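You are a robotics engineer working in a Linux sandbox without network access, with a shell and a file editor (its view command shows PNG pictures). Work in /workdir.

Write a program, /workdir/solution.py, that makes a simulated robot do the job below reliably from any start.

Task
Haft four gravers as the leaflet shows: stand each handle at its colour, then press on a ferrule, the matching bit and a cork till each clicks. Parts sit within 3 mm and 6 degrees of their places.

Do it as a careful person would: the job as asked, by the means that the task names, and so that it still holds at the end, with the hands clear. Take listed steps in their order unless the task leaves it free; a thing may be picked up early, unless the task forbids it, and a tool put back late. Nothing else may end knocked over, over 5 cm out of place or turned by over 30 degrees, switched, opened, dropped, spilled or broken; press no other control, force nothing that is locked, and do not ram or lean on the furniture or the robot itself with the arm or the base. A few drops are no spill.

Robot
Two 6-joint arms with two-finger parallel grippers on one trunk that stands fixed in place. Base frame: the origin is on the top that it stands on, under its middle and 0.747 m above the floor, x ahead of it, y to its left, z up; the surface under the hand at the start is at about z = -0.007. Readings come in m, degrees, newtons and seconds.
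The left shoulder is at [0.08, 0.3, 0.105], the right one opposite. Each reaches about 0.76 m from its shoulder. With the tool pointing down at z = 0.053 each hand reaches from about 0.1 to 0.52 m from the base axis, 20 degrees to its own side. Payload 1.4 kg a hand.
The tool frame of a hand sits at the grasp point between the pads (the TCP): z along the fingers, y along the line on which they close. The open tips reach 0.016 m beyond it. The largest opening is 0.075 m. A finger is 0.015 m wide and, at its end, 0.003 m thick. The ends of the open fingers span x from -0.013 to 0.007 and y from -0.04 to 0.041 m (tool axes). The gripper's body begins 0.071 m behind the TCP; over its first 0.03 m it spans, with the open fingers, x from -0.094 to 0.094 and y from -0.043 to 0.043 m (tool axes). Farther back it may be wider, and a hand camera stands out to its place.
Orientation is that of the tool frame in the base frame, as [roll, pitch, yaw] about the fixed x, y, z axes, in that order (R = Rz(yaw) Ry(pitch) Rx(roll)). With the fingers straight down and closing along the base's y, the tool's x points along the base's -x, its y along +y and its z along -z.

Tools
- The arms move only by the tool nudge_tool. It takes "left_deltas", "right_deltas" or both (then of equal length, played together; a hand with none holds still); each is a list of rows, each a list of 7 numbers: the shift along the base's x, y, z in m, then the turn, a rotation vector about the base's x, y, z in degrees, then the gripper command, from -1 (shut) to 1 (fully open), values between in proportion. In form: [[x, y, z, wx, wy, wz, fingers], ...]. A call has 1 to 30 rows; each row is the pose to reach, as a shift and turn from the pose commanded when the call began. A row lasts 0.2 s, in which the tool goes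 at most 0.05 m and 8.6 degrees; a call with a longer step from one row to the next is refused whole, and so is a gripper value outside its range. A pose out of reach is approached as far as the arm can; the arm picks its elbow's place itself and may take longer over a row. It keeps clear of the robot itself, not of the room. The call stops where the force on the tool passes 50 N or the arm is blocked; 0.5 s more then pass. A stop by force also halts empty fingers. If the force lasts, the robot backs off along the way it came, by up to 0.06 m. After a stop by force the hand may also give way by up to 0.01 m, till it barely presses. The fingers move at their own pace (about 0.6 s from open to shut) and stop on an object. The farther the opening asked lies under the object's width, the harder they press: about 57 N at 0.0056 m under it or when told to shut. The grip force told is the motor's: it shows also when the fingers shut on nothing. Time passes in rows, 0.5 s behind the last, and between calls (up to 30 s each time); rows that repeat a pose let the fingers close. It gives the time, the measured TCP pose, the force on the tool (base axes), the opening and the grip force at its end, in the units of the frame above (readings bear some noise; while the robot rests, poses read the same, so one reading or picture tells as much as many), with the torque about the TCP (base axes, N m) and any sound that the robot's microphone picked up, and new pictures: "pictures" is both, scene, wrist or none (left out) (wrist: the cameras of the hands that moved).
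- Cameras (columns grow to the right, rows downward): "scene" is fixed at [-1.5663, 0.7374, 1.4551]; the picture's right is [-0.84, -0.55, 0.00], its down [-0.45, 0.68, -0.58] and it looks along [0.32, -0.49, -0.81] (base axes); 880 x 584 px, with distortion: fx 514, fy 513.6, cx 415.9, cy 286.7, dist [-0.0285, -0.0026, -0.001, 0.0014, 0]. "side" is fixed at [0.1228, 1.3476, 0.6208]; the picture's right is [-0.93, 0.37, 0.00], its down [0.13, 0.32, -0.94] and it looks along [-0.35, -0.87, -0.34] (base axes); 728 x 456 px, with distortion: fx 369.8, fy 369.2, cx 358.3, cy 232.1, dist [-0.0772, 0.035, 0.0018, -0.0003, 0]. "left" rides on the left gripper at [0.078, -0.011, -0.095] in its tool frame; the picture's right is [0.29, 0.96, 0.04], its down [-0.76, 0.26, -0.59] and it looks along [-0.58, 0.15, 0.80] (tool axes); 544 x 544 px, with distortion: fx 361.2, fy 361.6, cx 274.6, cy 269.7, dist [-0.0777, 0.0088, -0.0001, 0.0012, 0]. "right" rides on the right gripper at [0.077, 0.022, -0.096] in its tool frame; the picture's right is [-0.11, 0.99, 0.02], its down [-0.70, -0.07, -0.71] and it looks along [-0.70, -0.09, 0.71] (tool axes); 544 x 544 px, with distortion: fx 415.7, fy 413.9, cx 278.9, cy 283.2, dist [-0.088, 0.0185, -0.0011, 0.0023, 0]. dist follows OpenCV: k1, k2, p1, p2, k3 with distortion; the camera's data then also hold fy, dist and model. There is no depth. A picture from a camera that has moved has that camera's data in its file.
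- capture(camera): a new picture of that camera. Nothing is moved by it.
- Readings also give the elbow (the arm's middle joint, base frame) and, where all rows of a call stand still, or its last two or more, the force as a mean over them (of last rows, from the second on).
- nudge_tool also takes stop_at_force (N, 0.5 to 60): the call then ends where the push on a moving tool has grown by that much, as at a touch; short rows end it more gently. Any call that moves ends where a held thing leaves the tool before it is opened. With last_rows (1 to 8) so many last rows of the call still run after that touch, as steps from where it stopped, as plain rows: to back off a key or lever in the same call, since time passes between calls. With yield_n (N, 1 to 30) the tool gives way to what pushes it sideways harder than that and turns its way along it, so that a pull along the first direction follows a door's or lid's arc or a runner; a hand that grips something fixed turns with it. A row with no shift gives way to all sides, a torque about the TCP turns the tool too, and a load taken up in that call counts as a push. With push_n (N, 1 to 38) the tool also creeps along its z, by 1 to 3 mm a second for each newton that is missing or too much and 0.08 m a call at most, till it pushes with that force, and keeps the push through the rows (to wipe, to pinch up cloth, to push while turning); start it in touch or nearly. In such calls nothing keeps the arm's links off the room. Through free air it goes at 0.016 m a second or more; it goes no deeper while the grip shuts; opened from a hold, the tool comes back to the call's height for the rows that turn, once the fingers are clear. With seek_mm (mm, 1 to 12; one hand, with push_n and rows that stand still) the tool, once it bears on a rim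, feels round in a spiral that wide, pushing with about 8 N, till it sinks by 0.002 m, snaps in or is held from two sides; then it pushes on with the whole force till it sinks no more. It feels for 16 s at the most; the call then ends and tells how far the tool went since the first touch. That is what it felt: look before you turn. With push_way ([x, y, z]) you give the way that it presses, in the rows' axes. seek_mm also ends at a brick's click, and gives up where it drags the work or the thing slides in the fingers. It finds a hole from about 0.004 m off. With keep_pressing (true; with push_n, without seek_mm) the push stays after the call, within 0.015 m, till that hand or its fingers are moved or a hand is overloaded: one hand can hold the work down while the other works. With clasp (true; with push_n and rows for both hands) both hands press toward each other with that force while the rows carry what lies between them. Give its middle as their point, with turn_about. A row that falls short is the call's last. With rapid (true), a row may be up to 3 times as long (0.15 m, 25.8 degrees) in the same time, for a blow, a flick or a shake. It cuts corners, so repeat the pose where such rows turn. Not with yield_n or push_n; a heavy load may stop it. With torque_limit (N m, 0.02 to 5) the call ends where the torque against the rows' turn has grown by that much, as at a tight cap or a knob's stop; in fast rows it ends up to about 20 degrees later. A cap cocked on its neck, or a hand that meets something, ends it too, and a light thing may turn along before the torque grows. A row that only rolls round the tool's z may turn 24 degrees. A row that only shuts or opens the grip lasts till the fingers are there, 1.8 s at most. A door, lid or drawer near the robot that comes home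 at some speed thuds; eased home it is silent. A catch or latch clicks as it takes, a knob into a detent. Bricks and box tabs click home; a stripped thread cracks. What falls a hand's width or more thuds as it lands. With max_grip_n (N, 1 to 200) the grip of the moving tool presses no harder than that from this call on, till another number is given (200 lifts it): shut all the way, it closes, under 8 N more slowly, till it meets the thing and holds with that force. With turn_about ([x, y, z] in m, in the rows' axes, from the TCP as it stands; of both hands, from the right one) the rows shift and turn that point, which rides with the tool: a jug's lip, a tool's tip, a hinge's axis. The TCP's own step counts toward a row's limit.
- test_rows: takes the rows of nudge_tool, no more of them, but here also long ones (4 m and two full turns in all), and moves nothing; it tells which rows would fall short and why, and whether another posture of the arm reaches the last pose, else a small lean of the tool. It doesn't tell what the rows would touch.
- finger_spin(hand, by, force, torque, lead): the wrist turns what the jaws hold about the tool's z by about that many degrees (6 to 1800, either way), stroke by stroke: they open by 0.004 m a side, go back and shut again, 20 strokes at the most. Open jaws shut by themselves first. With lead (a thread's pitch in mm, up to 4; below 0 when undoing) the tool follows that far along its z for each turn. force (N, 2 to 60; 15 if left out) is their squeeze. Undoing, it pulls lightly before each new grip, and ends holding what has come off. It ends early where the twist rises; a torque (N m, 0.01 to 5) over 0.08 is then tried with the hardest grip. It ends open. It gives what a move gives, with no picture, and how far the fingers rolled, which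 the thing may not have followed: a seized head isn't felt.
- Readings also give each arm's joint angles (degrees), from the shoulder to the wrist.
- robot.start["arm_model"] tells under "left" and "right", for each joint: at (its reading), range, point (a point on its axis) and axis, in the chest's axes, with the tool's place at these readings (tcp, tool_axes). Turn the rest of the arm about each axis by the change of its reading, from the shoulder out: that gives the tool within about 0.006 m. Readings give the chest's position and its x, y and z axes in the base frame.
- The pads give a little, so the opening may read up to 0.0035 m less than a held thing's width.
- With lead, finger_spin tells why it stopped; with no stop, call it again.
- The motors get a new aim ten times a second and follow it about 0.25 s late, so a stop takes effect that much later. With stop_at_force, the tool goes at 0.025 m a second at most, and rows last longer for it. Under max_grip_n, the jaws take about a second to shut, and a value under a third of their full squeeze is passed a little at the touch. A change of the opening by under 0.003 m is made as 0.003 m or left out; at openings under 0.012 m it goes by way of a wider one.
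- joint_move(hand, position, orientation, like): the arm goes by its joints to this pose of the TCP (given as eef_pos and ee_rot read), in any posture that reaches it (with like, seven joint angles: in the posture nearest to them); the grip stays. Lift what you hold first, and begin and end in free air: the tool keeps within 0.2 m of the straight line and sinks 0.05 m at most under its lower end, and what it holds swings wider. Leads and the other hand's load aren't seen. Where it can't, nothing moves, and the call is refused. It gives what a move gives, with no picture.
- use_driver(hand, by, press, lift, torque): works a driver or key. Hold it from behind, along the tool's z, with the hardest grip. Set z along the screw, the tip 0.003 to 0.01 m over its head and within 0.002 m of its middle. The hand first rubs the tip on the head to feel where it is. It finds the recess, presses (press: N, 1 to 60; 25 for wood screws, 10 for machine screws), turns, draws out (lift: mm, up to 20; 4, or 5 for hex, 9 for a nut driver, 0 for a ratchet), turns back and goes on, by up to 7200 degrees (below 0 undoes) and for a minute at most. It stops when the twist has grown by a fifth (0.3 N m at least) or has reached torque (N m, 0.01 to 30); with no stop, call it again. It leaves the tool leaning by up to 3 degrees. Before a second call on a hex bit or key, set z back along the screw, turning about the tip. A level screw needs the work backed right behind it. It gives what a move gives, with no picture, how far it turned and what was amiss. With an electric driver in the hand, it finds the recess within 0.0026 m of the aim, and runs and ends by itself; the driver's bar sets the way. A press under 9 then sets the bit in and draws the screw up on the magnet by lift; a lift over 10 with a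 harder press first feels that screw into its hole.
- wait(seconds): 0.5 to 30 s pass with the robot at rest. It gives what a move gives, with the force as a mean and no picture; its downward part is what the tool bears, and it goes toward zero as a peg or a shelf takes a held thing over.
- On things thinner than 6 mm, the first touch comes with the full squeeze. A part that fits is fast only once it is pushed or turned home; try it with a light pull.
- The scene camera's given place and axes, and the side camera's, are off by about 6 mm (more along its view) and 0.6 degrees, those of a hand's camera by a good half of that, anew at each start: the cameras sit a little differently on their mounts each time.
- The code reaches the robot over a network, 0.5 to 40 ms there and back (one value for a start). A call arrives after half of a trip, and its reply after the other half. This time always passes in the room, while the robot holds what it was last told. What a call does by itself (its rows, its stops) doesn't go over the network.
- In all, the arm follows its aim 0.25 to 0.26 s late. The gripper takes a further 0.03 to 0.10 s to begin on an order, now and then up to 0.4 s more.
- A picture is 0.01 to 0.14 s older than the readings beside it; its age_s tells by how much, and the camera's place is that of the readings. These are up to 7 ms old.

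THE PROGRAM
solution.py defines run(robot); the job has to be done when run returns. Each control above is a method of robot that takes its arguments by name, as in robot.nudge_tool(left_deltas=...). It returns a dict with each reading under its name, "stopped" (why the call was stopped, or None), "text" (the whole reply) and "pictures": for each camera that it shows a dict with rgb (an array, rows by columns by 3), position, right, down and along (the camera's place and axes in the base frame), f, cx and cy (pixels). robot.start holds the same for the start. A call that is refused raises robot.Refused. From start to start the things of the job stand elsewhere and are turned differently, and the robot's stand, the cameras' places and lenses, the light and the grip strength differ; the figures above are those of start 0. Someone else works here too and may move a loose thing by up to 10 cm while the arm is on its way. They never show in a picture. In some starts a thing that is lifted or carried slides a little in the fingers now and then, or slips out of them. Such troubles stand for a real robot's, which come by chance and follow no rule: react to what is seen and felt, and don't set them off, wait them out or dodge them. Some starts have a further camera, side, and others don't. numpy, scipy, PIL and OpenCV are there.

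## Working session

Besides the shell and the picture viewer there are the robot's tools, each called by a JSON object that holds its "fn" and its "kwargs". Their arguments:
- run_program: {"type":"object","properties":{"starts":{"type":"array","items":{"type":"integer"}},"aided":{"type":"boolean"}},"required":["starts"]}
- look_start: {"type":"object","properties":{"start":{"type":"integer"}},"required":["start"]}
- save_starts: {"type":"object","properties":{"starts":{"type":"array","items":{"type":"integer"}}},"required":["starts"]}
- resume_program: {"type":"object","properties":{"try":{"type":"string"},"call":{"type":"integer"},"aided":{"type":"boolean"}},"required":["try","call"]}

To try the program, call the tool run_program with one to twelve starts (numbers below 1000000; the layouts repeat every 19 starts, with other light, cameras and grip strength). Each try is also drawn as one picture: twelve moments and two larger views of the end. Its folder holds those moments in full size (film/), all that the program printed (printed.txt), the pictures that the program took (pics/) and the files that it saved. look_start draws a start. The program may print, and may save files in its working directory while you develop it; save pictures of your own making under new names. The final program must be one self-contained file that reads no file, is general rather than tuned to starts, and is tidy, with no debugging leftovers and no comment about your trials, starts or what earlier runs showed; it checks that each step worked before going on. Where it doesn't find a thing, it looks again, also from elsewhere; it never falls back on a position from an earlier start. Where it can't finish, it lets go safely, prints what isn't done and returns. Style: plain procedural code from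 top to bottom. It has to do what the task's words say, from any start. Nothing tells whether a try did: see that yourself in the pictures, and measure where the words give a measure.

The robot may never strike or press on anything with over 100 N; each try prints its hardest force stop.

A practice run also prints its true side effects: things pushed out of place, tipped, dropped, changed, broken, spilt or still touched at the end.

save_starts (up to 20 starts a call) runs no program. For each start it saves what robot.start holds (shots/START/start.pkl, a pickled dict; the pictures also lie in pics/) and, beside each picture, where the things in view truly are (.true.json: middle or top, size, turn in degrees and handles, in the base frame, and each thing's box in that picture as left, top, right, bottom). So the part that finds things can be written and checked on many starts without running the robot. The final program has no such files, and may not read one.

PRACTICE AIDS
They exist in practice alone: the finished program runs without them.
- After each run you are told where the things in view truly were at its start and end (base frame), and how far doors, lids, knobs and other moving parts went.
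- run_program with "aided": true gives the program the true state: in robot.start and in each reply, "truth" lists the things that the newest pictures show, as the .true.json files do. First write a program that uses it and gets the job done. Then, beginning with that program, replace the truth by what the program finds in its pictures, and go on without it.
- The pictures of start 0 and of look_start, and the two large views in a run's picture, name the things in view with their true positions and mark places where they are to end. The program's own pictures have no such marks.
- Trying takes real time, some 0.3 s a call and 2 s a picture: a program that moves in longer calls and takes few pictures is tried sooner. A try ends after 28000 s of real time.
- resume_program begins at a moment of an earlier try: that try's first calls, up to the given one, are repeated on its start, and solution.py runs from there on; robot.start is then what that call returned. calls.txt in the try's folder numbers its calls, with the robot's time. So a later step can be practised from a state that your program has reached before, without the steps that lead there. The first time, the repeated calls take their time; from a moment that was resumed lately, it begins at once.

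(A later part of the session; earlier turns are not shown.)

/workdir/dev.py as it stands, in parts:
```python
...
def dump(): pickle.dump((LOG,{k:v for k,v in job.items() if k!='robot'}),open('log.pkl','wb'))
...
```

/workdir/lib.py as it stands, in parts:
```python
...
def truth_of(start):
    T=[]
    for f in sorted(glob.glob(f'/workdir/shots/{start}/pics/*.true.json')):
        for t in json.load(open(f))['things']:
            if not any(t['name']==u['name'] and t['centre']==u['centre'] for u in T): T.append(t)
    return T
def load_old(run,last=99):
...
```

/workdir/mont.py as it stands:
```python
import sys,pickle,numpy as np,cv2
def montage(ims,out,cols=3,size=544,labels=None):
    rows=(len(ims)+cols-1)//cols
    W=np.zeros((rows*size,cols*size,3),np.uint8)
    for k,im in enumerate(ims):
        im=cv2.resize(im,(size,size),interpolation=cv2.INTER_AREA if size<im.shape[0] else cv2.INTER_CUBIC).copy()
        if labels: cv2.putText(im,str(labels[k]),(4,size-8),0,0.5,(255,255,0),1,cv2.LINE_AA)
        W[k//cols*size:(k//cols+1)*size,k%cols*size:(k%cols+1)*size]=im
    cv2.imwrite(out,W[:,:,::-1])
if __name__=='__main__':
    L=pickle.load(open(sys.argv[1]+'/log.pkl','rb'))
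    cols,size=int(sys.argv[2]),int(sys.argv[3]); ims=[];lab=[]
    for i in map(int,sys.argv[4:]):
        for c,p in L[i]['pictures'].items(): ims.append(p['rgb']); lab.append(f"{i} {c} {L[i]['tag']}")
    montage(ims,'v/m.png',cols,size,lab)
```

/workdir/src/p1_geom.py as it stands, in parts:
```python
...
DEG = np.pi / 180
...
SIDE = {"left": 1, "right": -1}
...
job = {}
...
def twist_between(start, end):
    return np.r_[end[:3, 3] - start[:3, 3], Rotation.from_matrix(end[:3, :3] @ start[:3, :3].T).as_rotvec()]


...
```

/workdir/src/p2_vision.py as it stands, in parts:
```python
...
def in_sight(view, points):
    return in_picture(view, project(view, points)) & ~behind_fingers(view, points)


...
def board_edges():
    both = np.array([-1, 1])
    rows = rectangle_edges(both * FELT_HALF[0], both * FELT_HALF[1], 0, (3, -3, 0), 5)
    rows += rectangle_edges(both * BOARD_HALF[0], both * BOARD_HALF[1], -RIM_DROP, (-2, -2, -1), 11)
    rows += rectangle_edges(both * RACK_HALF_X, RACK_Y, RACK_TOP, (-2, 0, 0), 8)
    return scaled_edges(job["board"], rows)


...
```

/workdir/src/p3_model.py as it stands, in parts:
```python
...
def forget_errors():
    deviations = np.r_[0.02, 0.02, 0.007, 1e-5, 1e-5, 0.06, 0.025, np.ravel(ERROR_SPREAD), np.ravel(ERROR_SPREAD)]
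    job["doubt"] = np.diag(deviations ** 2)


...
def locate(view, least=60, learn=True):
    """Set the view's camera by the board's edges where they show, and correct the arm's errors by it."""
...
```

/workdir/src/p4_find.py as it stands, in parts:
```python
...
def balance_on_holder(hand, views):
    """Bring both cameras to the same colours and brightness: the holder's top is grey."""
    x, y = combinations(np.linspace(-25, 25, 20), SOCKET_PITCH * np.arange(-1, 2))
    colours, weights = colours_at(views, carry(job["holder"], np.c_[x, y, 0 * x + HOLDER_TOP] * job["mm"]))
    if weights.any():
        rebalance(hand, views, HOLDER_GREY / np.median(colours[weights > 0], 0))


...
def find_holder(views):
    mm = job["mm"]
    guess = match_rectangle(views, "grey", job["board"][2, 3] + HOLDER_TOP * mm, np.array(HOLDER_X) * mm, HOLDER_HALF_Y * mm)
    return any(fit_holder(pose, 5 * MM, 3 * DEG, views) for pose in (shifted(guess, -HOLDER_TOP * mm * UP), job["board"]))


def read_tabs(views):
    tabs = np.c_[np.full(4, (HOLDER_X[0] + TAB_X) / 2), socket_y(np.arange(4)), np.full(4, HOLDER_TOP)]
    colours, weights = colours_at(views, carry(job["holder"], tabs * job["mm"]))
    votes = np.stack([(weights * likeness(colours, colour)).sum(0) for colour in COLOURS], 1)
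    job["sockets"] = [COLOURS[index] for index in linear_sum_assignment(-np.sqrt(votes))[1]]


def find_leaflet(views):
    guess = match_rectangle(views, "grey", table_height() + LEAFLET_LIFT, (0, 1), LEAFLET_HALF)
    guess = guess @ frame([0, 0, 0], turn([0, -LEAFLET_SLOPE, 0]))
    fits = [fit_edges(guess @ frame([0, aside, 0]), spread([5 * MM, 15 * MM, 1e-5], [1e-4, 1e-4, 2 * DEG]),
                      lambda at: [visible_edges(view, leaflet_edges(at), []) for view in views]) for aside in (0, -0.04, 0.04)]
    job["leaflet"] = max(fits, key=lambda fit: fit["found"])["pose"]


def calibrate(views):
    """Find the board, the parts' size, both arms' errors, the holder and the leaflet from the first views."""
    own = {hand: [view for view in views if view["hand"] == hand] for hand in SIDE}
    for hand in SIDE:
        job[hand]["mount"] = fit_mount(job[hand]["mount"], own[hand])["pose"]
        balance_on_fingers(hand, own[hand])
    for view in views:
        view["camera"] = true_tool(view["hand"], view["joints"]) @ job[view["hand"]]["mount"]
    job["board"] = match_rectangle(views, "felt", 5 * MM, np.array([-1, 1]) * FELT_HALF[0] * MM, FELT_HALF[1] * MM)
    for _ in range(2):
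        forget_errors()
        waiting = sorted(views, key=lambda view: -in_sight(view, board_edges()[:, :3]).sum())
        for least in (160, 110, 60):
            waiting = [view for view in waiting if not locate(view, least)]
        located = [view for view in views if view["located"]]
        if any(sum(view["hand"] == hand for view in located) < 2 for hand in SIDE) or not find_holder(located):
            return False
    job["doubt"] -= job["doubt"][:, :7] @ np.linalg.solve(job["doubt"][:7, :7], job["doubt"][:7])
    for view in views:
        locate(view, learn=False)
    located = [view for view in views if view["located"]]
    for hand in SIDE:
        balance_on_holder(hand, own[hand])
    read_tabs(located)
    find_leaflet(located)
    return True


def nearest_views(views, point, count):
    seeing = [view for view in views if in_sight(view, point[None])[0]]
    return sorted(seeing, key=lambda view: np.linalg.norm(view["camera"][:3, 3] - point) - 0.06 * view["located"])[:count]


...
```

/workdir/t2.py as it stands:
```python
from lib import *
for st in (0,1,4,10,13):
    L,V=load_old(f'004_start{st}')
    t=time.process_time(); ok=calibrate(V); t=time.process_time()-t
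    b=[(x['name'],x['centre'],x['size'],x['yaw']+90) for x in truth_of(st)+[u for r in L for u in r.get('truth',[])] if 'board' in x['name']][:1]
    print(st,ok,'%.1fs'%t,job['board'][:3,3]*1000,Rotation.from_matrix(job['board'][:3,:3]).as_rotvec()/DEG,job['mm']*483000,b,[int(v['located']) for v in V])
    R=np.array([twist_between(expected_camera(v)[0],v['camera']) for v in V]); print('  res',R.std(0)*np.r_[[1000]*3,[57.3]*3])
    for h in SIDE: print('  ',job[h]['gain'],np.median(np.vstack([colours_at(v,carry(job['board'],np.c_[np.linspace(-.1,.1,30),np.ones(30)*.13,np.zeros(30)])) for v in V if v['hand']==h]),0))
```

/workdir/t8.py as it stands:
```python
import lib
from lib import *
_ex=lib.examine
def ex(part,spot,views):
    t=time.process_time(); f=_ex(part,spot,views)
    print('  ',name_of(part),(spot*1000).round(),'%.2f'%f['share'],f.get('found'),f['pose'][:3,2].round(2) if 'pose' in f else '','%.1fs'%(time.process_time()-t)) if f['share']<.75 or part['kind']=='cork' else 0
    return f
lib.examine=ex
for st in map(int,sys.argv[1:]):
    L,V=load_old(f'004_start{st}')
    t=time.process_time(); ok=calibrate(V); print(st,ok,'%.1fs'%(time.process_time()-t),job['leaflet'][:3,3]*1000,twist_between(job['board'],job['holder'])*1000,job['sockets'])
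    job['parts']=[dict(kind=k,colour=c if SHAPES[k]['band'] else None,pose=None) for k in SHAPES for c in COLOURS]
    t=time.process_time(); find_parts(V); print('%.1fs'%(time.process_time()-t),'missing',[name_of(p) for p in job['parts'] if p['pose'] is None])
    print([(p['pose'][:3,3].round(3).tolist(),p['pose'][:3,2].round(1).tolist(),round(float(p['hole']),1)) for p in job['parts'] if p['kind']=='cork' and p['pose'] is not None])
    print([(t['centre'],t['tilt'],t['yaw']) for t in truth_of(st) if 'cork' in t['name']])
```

```bash
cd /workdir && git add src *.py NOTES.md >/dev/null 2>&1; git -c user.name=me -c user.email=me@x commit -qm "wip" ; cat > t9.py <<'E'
import lib
from lib import *
_m=lib.match_rectangle
def m(*a):
    r=_m(*a); print('  rect',a[1],r[:3,3]*1000,np.arctan2(r[1,0],r[0,0])/DEG); return r
lib.match_rectangle=m
_f=lib.fit_edges
def f(*a,**k):
    r=_f(*a,**k); print('   fit',r['found'],r['sought']); return r
lib.fit_edges=f
for st in map(int,sys.argv[1:]):
    L,V=load_old(f'004_start{st}')
    print([(t['name'],t['centre'],t['yaw']) for t in truth_of(st) if 'board' in t['name'] or 'holder' in t['name'] or 'leaf' in t['name']])
    print(calibrate(V))
E
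python t9.py 0 2>&1 | head -60; cat layouts.txt | head -60
```

```text
[('graver parts board', [0.344, -0.007, 0.009], -81.0)]
   fit 1290 1545
   fit 1217 1524
  rect felt [345.  -5.   5.] 8.0
   fit 293 376
   fit 268 304
   fit 224 280
   fit 220 275
   fit 201 240
   fit 222 247
   fit 205 255
   fit 199 229
   fit 204 212
   fit 160 198
   fit 134 162
   fit 134 162
   fit 133 147
   fit 133 147
   fit 124 137
   fit 123 136
   fit 109 119
   fit 108 118
   fit 111 111
   fit 111 111
   fit 94 102
   fit 94 102
   fit 134 162
   fit 133 147
   fit 124 137
   fit 109 119
   fit 109 119
   fit 111 111
   fit 96 104
   fit 96 104
   fit 109 119
   fit 96 104
  rect grey [345.    -7.5   30.74] 8.0
   fit 1676 2745
   fit 529 631
   fit 442 514
   fit 445 531
   fit 462 534
   fit 414 470
   fit 365 431
   fit 331 458
   fit 330 425
   fit 402 410
   fit 379 451
   fit 371 412
   fit 149 181
   fit 155 181
   fit 236 259
   fit 110 140
   fit 127 137
   fit 137 151
   fit 146 152
   fit 126 137
   fit 129 137
   fit 160 181
   fit 110 140
===== 0 [0.3977, 0.2942, 0.115] [0.3974, -0.2943, 0.1197] ['scene', 'right', 'left', 'side']
    scene [-1.5663  0.7374  1.4551] [ 0.3198 -0.4873 -0.8126] 514.0 (584, 880, 3)
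    right [ 0.3238 -0.2725  0.2187] [ 0.682  -0.0795 -0.727 ] 415.7 (544, 544, 3)
    left [0.322  0.2835 0.2082] [ 0.5675  0.1369 -0.8119] 361.2 (544, 544, 3)
    side [0.1228 1.3476 0.6208] [-0.3498 -0.8729 -0.3401] 369.8 (456, 728, 3)
  blue banded bit        [0.297, -0.231, 0.051] [0.012, 0.012, 0.093] 72.0 0 [0.005, 0.097] 
  green banded bit       [0.442, -0.207, 0.051] [0.012, 0.012, 0.093] 108.0 0 [0.005, 0.097] 
  red banded bit         [0.347, -0.202, 0.054] [0.012, 0.012, 0.093] -81.0 0 [0.007, 0.1] 
  yellow banded bit      [0.399, -0.194, 0.054] [0.012, 0.012, 0.093] -81.0 0 [0.007, 0.1] 
  graver parts board     [0.344, -0.007, 0.009] [0.483, 0.222, 0.032] -81.0 0 [-0.007, 0.025] 
  brass ferrule          [0.241, 0.111, 0.01] [0.019, 0.019, 0.011] -129.0 0 [0.005, 0.016] 
  brass ferrule          [0.264, 0.008, 0.01] [0.019, 0.019, 0.011] -81.0 0 [0.005, 0.016] 
  brass ferrule          [0.272, -0.045, 0.01] [0.019, 0.019, 0.011] -81.0 0 [0.005, 0.016] 
  cork guard             [0.362, 0.144, 0.012] [0.016, 0.016, 0.023] -168.0 90 [0.002, 0.022] 
  cork guard             [0.422, 0.032, 0.016] [0.016, 0.016, 0.023] -81.0 0 [0.005, 0.028] 
  cork guard             [0.485, -0.072, 0.001] [0.016, 0.016, 0.023] -76.0 90 [-0.007, 0.009] 
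  cork guard             [0.492, -0.125, 0.001] [0.016, 0.016, 0.023] -166.0 90 [-0.007, 0.009] 
  blue banded handle     [0.159, 0.216, 0.027] [0.03, 0.03, 0.068] 36.0 0 [-0.007, 0.06] 
  green banded handle    [0.394, 0.196, 0.038] [0.03, 0.03, 0.068] -81.0 0 [0.005, 0.072] 
  red banded handle      [0.342, 0.188, 0.038] [0.03, 0.03, 0.068] -81.0 0 [0.005, 0.072] 
  yellow banded handle   [0.289, 0.18, 0.038] [0.03, 0.03, 0.068] -81.0 0 [0.005, 0.072] 
===== 1 [0.3983, 0.2942, 0.1144] [0.3982, -0.295, 0.1208] ['scene', 'right', 'left', 'side']
    scene [-0.9132  0.8508  1.5464] [ 0.0501 -0.5807 -0.8126] 423.7 (584, 880, 3)
    right [ 0.3159 -0.2771  0.2197] [ 0.621  -0.0623 -0.7813] 406.1 (544, 544, 3)
    left [0.3211 0.2769 0.2092] [ 0.6386  0.0661 -0.7666] 463.1 (544, 544, 3)
    side [-2.1407  0.6675  0.75  ] [ 0.645  -0.6505 -0.401 ] 404.2 (456, 728, 3)
  blue banded bit        [0.43, -0.207, 0.056] [0.011, 0.011, 0.091] -77.0 0 [0.011, 0.102] 
  green banded bit       [0.278, -0.241, 0.056] [0.011, 0.011, 0.091] 8.0 0 [0.011, 0.102] 
  red banded bit         [0.328, -0.23, 0.056] [0.011, 0.011, 0.091] -77.0 0 [0.011, 0.102] 
  yellow banded bit      [0.383, -0.24, 0.054] [0.011, 0.011, 0.091] 74.0 0 [0.008, 0.099] 
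  graver parts board     [0.312, -0.039, 0.012] [0.473, 0.218, 0.031] -77.0 0 [-0.003, 0.028] 
  brass ferrule          [0.195, 0.047, 0.014] [0.018, 0.018, 0.011] -57.0 0 [0.008, 0.019] 
  cork guard             [0.406, 0.115, 0.005] [0.016, 0.016, 0.023] 12.0 88 [-0.006, 0.015] 
  cork guard             [0.29, 0.1, 0.016] [0.016, 0.016, 0.023] 96.0 88 [0.005, 0.027] 
  cork guard             [0.486, -0.264, 0.005] [0.016, 0.016, 0.023] -28.0 90 [-0.003, 0.013] 
  cork guard             [0.443, -0.052, 0.005] [0.016, 0.016, 0.023] 175.0 90 [-0.003, 0.013] 
  blue banded handle     [0.238, 0.072, 0.041] [0.029, 0.029, 0.066] 100.0 0 [0.008, 0.074] 
  green banded handle    [0.346, 0.163, 0.041] [0.029, 0.029, 0.066] -77.0 0 [0.008, 0.074] 
  red banded handle      [0.295, 0.151, 0.041] [0.029, 0.029, 0.066] -77.0 0 [0.008, 0.074] 
  yellow banded handle   [0.244, 0.139, 0.041] [0.029, 0.029, 0.066] -77.0 0 [0.008, 0.074] 
  iron hafting holder    [0.312, -0.039, 0.02] [0.212, 0.057, 0.025] -77.0 0 [0.008, 0.033] 
  graver leaflet         [0.569, -0.031, 0.129] [0.42, 0.193, 0.265] -77.0 0 [-0.003, 0.262] 
===== 2 [0.3965, 0.2947, 0.1234] [0.3961, -0.2946, 0.1283] ['scene', 'right', 'left', 'side']
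    scene [-1.6082  0.8121  1.4868] [ 0.3045 -0.4408 -0.8444] 518.2 (584, 880, 3)
    right [ 0.3164 -0.2727  0.2275] [ 0.6418 -0.0862 -0.762 ] 387.7 (544, 544, 3)
    left [0.3174 0.2763 0.2196] [ 0.6243  0.096  -0.7753] 381.2 (544, 544, 3)
    side [0.1244 1.4129 0.6106] [-0.3708 -0.8699 -0.3252] 372.4 (456, 728, 3)
  blue banded bit        [0.33, -0.19, 0.052] [0.011, 0.011, 0.089] -46.0 0 [0.007, 0.096] 
  green banded bit       [0.225, -0.174, 0.054] [0.011, 0.011, 0.089] 34.0 0 [0.01, 0.099] 
  red banded bit         [0.276, -0.17, 0.054] [0.011, 0.011, 0.089] 13.0 0 [0.01, 0.099] 
  yellow banded bit      [0.378, -0.163, 0.054] [0.011, 0.011, 0.089] 137.0 0 [0.01, 0.099] 
  graver parts board     [0.288, 0.016, 0.011] [0.463, 0.213, 0.031] -86.0 0 [-0.004, 0.027] 
  label feeder           [0.278, 0.386, -0.224] [0.12, 0.118, 0.075] -86.0 0 [-0.262, -0.187] 
  cork guard             [0.284, 0.158, 0.015] [0.016, 0.016, 0.022] 120.0 90 [0.005, 0.024] 
  cork guard             [0.192, 0.137, 0.015] [0.016, 0.016, 0.022] 113.0 90 [0.005, 0.024] 
  cork guard             [0.369, -0.004, 0.018] [0.016, 0.016, 0.022] -86.0 0 [0.007, 0.029] 
  cork guard             [0.439, -0.024, 0.004] [0.016, 0.016, 0.022] 71.0 90 [-0.004, 0.012] 
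  blue banded handle     [0.199, 0.195, 0.04] [0.029, 0.029, 0.065] -86.0 0 [0.007, 0.072] 
  green banded handle    [0.351, 0.206, 0.04] [0.029, 0.029, 0.065] -86.0 0 [0.007, 0.072] 
  red banded handle      [0.344, 0.122, 0.04] [0.029, 0.029, 0.065] 41.0 0 [0.007, 0.072] bash: git: command not found
```

View /workdir/start0/pics/000_left.png

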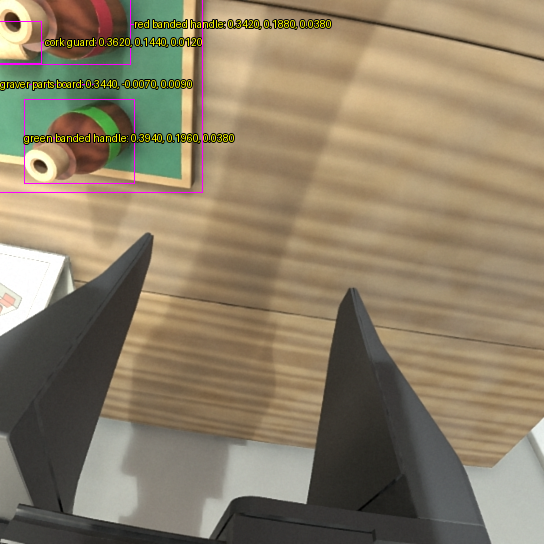

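```bash
cd /workdir && mkdir -p bak && cp -r src bak/src_a && python t9.py 0 2>&1 | grep -v "   fit" ; python t9.py 0 2>&1 | tail -22; python t8.py 0 2>&1 | tail -20
```

```text
[('graver parts board', [0.344, -0.007, 0.009], -81.0)]
  rect felt [345.  -5.   5.] 8.0
  rect grey [345.    -7.5   30.74] 8.0
  rect grey [347.5   -5.    24.64] 9.999999999999998
False
   fit 331 458
   fit 330 425
   fit 402 410
   fit 379 451
   fit 371 412
   fit 149 181
   fit 155 181
   fit 236 259
   fit 110 140
   fit 127 137
   fit 137 151
   fit 146 152
   fit 126 137
   fit 129 137
   fit 160 181
   fit 110 140
   fit 136 151
   fit 126 137
  rect grey [347.5   -5.    24.64] 9.999999999999998
   fit 920 2745
   fit 925 2744
False
Traceback (most recent call last):
  File "/workdir/t8.py", line 11, in <module>
    t=time.process_time(); ok=calibrate(V); print(st,ok,'%.1fs'%(time.process_time()-t),job['leaflet'][:3,3]*1000,twist_between(job['board'],job['holder'])*1000,job['sockets'])
                                                                                        ~~~^^^^^^^^^^^
KeyError: 'leaflet'
```

```bash
cd /workdir && python - <<'E'
import re
s=open('src/p4_find.py').read()
old=s[s.index("    for _ in range(2):\n        forget_errors()"):s.index("def nearest_views")]
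new='''    for _ in range(2):
        forget_errors()
        waiting = sorted(views, key=lambda view: -in_sight(view, board_edges()[:, :3]).sum())
        for least in (160, 110, 60):
            waiting = [view for view in waiting if not locate(view, least)]
        job["doubt"] -= job["doubt"][:, :7] @ np.linalg.solve(job["doubt"][:7, :7], job["doubt"][:7])
        located = [view for view in views if locate(view, learn=False)]
        if any(sum(view["hand"] == hand for view in located) < 2 for hand in SIDE) or not find_holder(located):
            return False
        for hand in SIDE:
            balance_on_holder(hand, own[hand])
        read_tabs(located)
    find_leaflet(located)
    return True


'''
s=s.replace(old,new)
open('src/p4_find.py','w').write(s)
E
python t9.py 0 2>&1 | grep -A3 "rect"; python t2.py; python t8.py 0 2>&1 | tail -40
```

```text
  rect felt [345.  -5.   5.] 8.0
   fit 293 376
   fit 268 304
   fit 224 280
--
  rect grey [345.    -5.    30.74] 8.0
   fit 2720 2731
   fit 545 631
   fit 472 510
--
  rect grey [345.    -5.    29.48] 8.0
   fit 2718 2731
  rect grey [520.  -45.   -1.7] 8.0
   fit 608 646
   fit 607 646
   fit 609 647
0 True 8.0s [344.24  -5.58   4.48] [-0.    0.    8.65] 482.0773833737443 [('graver parts board', [0.344, -0.007, 0.009], [0.483, 0.222, 0.032], 9.0)] [1, 1, 1, 1, 1, 1, 1, 1, 1, 1, 1, 1, 1, 1, 1, 1]
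  res [0.08 0.07 0.09 0.02 0.02 0.02]
0 True 8.5s [527.71 -44.23  -1.69] [ 0.08 -0.   -0.    0.    0.01 -0.  ] ['red', 'blue', 'green', 'yellow']
   red handle [305.  70.  36.] 0.25 241 [0.9  0.18 0.39] 8.6s
   blue handle [312.  17.  36.] 0.20 174 [ 0.19 -0.98  0.01] 10.3s
   blue handle [305.   5.  36.] 0.19 170 [ 0.16 -0.99 -0.01] 9.7s
   blue handle [302.  27.  36.] 0.20 161 [ 0.98  0.17 -0.07] 8.9s
   ferrule [327. -90.  36.] 0.38 106 [0.95 0.31 0.03] 1.5s
   blue bit [312.  20.  36.] 0.32 246 [-0.18  0.98 -0.01] 8.6s
   green bit [ 437. -208.   36.] 0.75 515 [0.01 0.   1.  ] 0.2s
   cork [362. 145.  10.] 0.86 243 [-0.21  0.98 -0.  ] 0.9s
   cork [355. 147.  27.] 0.86 242 [-0.2   0.98 -0.  ] 0.8s
   cork [ 330. -208.   36.] 0.31 95 [-0.85  0.38  0.35] 2.0s
   cork [420.  32.  18.] 0.93 287 [-0.03  0.01  1.  ] 0.1s
   cork [ 362. -205.   36.] 0.41 89 [-0.83  0.48  0.29] 1.8s
   cork [ 415. -198.   36.] 0.32 68 [-0.85  0.52  0.02] 1.9s
   cork [ 285. -215.   36.] 0.37 128 [ 0.37  0.86 -0.35] 2.4s
   cork [ 382. -195.   36.] 0.35 127 [-0.15  0.99 -0.06] 1.6s
   cork [520.  85.  25.] 0.57 82 [-0.45  0.82  0.34] 1.9s
   cork [ 285. -180.   36.] 0.36 70 [-0.    0.93  0.36] 1.4s
   cork [432. 140.  10.] 0.39 120 [-0.39  0.85  0.36] 2.0s
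   cork [ 305. -210.   36.] 0.32 91 [ 1.   -0.06  0.05] 1.2s
   cork [ 450. -183.   36.] 0.45 120 [-0.14  0.99 -0.04] 1.7s
   cork [460. -48.  10.] 0.37 109 [-0.5   0.74  0.45] 2.1s
82.5s missing ['blue handle', 'cork']
[([0.362, 0.145, 0.012], [-0.2, 1.0, -0.0], 0.6), ([0.362, 0.145, 0.012], [-0.2, 1.0, -0.0], 0.7), ([0.421, 0.033, 0.016], [-0.0, 0.0, 1.0], 4.1)]
[([0.362, 0.144, 0.012], 90, -168.0), ([0.422, 0.032, 0.016], 0, -81.0), ([0.485, -0.072, 0.001], 90, -76.0), ([0.492, -0.125, 0.001], 90, -166.0)]Traceback (most recent call last):
  File "/workdir/t2.py", line 8, in <module>
    for h in SIDE: print('  ',job[h]['gain'],np.median(np.vstack([colours_at(v,carry(job['board'],np.c_[np.linspace(-.1,.1,30),np.ones(30)*.13,np.zeros(30)])) for v in V if v['hand']==h]),0))
                                                                  ~~~~~~~~~~^^^^^^^^^^^^^^^^^^^^^^^^^^^^^^^^^^^^^^^^^^^^^^^^^^^^^^^^^^^^^^^^^^^^^^^^^^^^^^^^^^
  File "/workdir/src/p4_find.py", line 16, in colours_at
    pixels = project(view, points)
  File "/workdir/src/p2_vision.py", line 17, in project
    local = (points - view["camera"][:3, 3]) @ view["camera"][:3, :3]
                      ~~~~^^^^^^^^^^
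TypeError: string indices must be integers, not 'str'
```

```bash
cd /workdir && cat > t10.py <<'E'
from lib import *
for st in (0,1,4,10,13):
    L,V=load_old(f'004_start{st}')
    ok=calibrate(V); print(st,ok,job['board'][:3,3]*1000,job['mm']*483000,job['leaflet'][:3,3]*1000,twist_between(job['board'],job['holder'])*1000,job['sockets'],job['left']['gain'],job['right']['gain'])
    pickle.dump((dict(job),V),open(f'cal{st}.pkl','wb'))
    montage([np.clip(v['image'],0,255).astype(np.uint8) for v in V],f'v/s{st}.png',4,480,[str(i) for i in range(len(V))])
E
python t10.py
```

```text
0 True [344.24  -5.58   4.48] 482.0773833737443 [527.71 -44.23  -1.69] [ 0.08 -0.   -0.    0.    0.01 -0.  ] ['red', 'blue', 'green', 'yellow'] [0.71 0.72 0.78] [0.67 0.63 0.71]
1 True [307.91 -32.48   6.2 ] 473.50548074209803 [471.8  -40.71   0.23] [ 0.13 -0.08 -0.   -0.    0.01  0.23] ['red', 'blue', 'green', 'yellow'] [0.78 0.83 0.9 ] [0.77 0.8  0.89]
4 True [299.61  55.79   5.34] 468.3670626448668 [455.78 -84.36  -0.51] [ 0.13  0.13 -0.    0.01  0.01  0.26] ['red', 'blue', 'green', 'yellow'] [0.82 0.81 0.91] [0.94 0.96 1.02]
10 True [304.03 -41.69   7.17] 479.4486748293247 [488.2  -39.61   1.06] [ 0.06  0.02 -0.    0.    0.01  0.14] ['red', 'blue', 'green', 'yellow'] [0.78 1.04 1.33] [0.88 0.87 0.86]
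13 True [ 289.55 -111.92    9.04] 464.7725166867888 [ 465.47 -138.98    3.28] [ 0.09 -0.03 -0.    0.    0.01  0.27] ['red', 'blue', 'green', 'yellow'] [0.72 0.74 0.83] [0.72 0.84 0.86]
```

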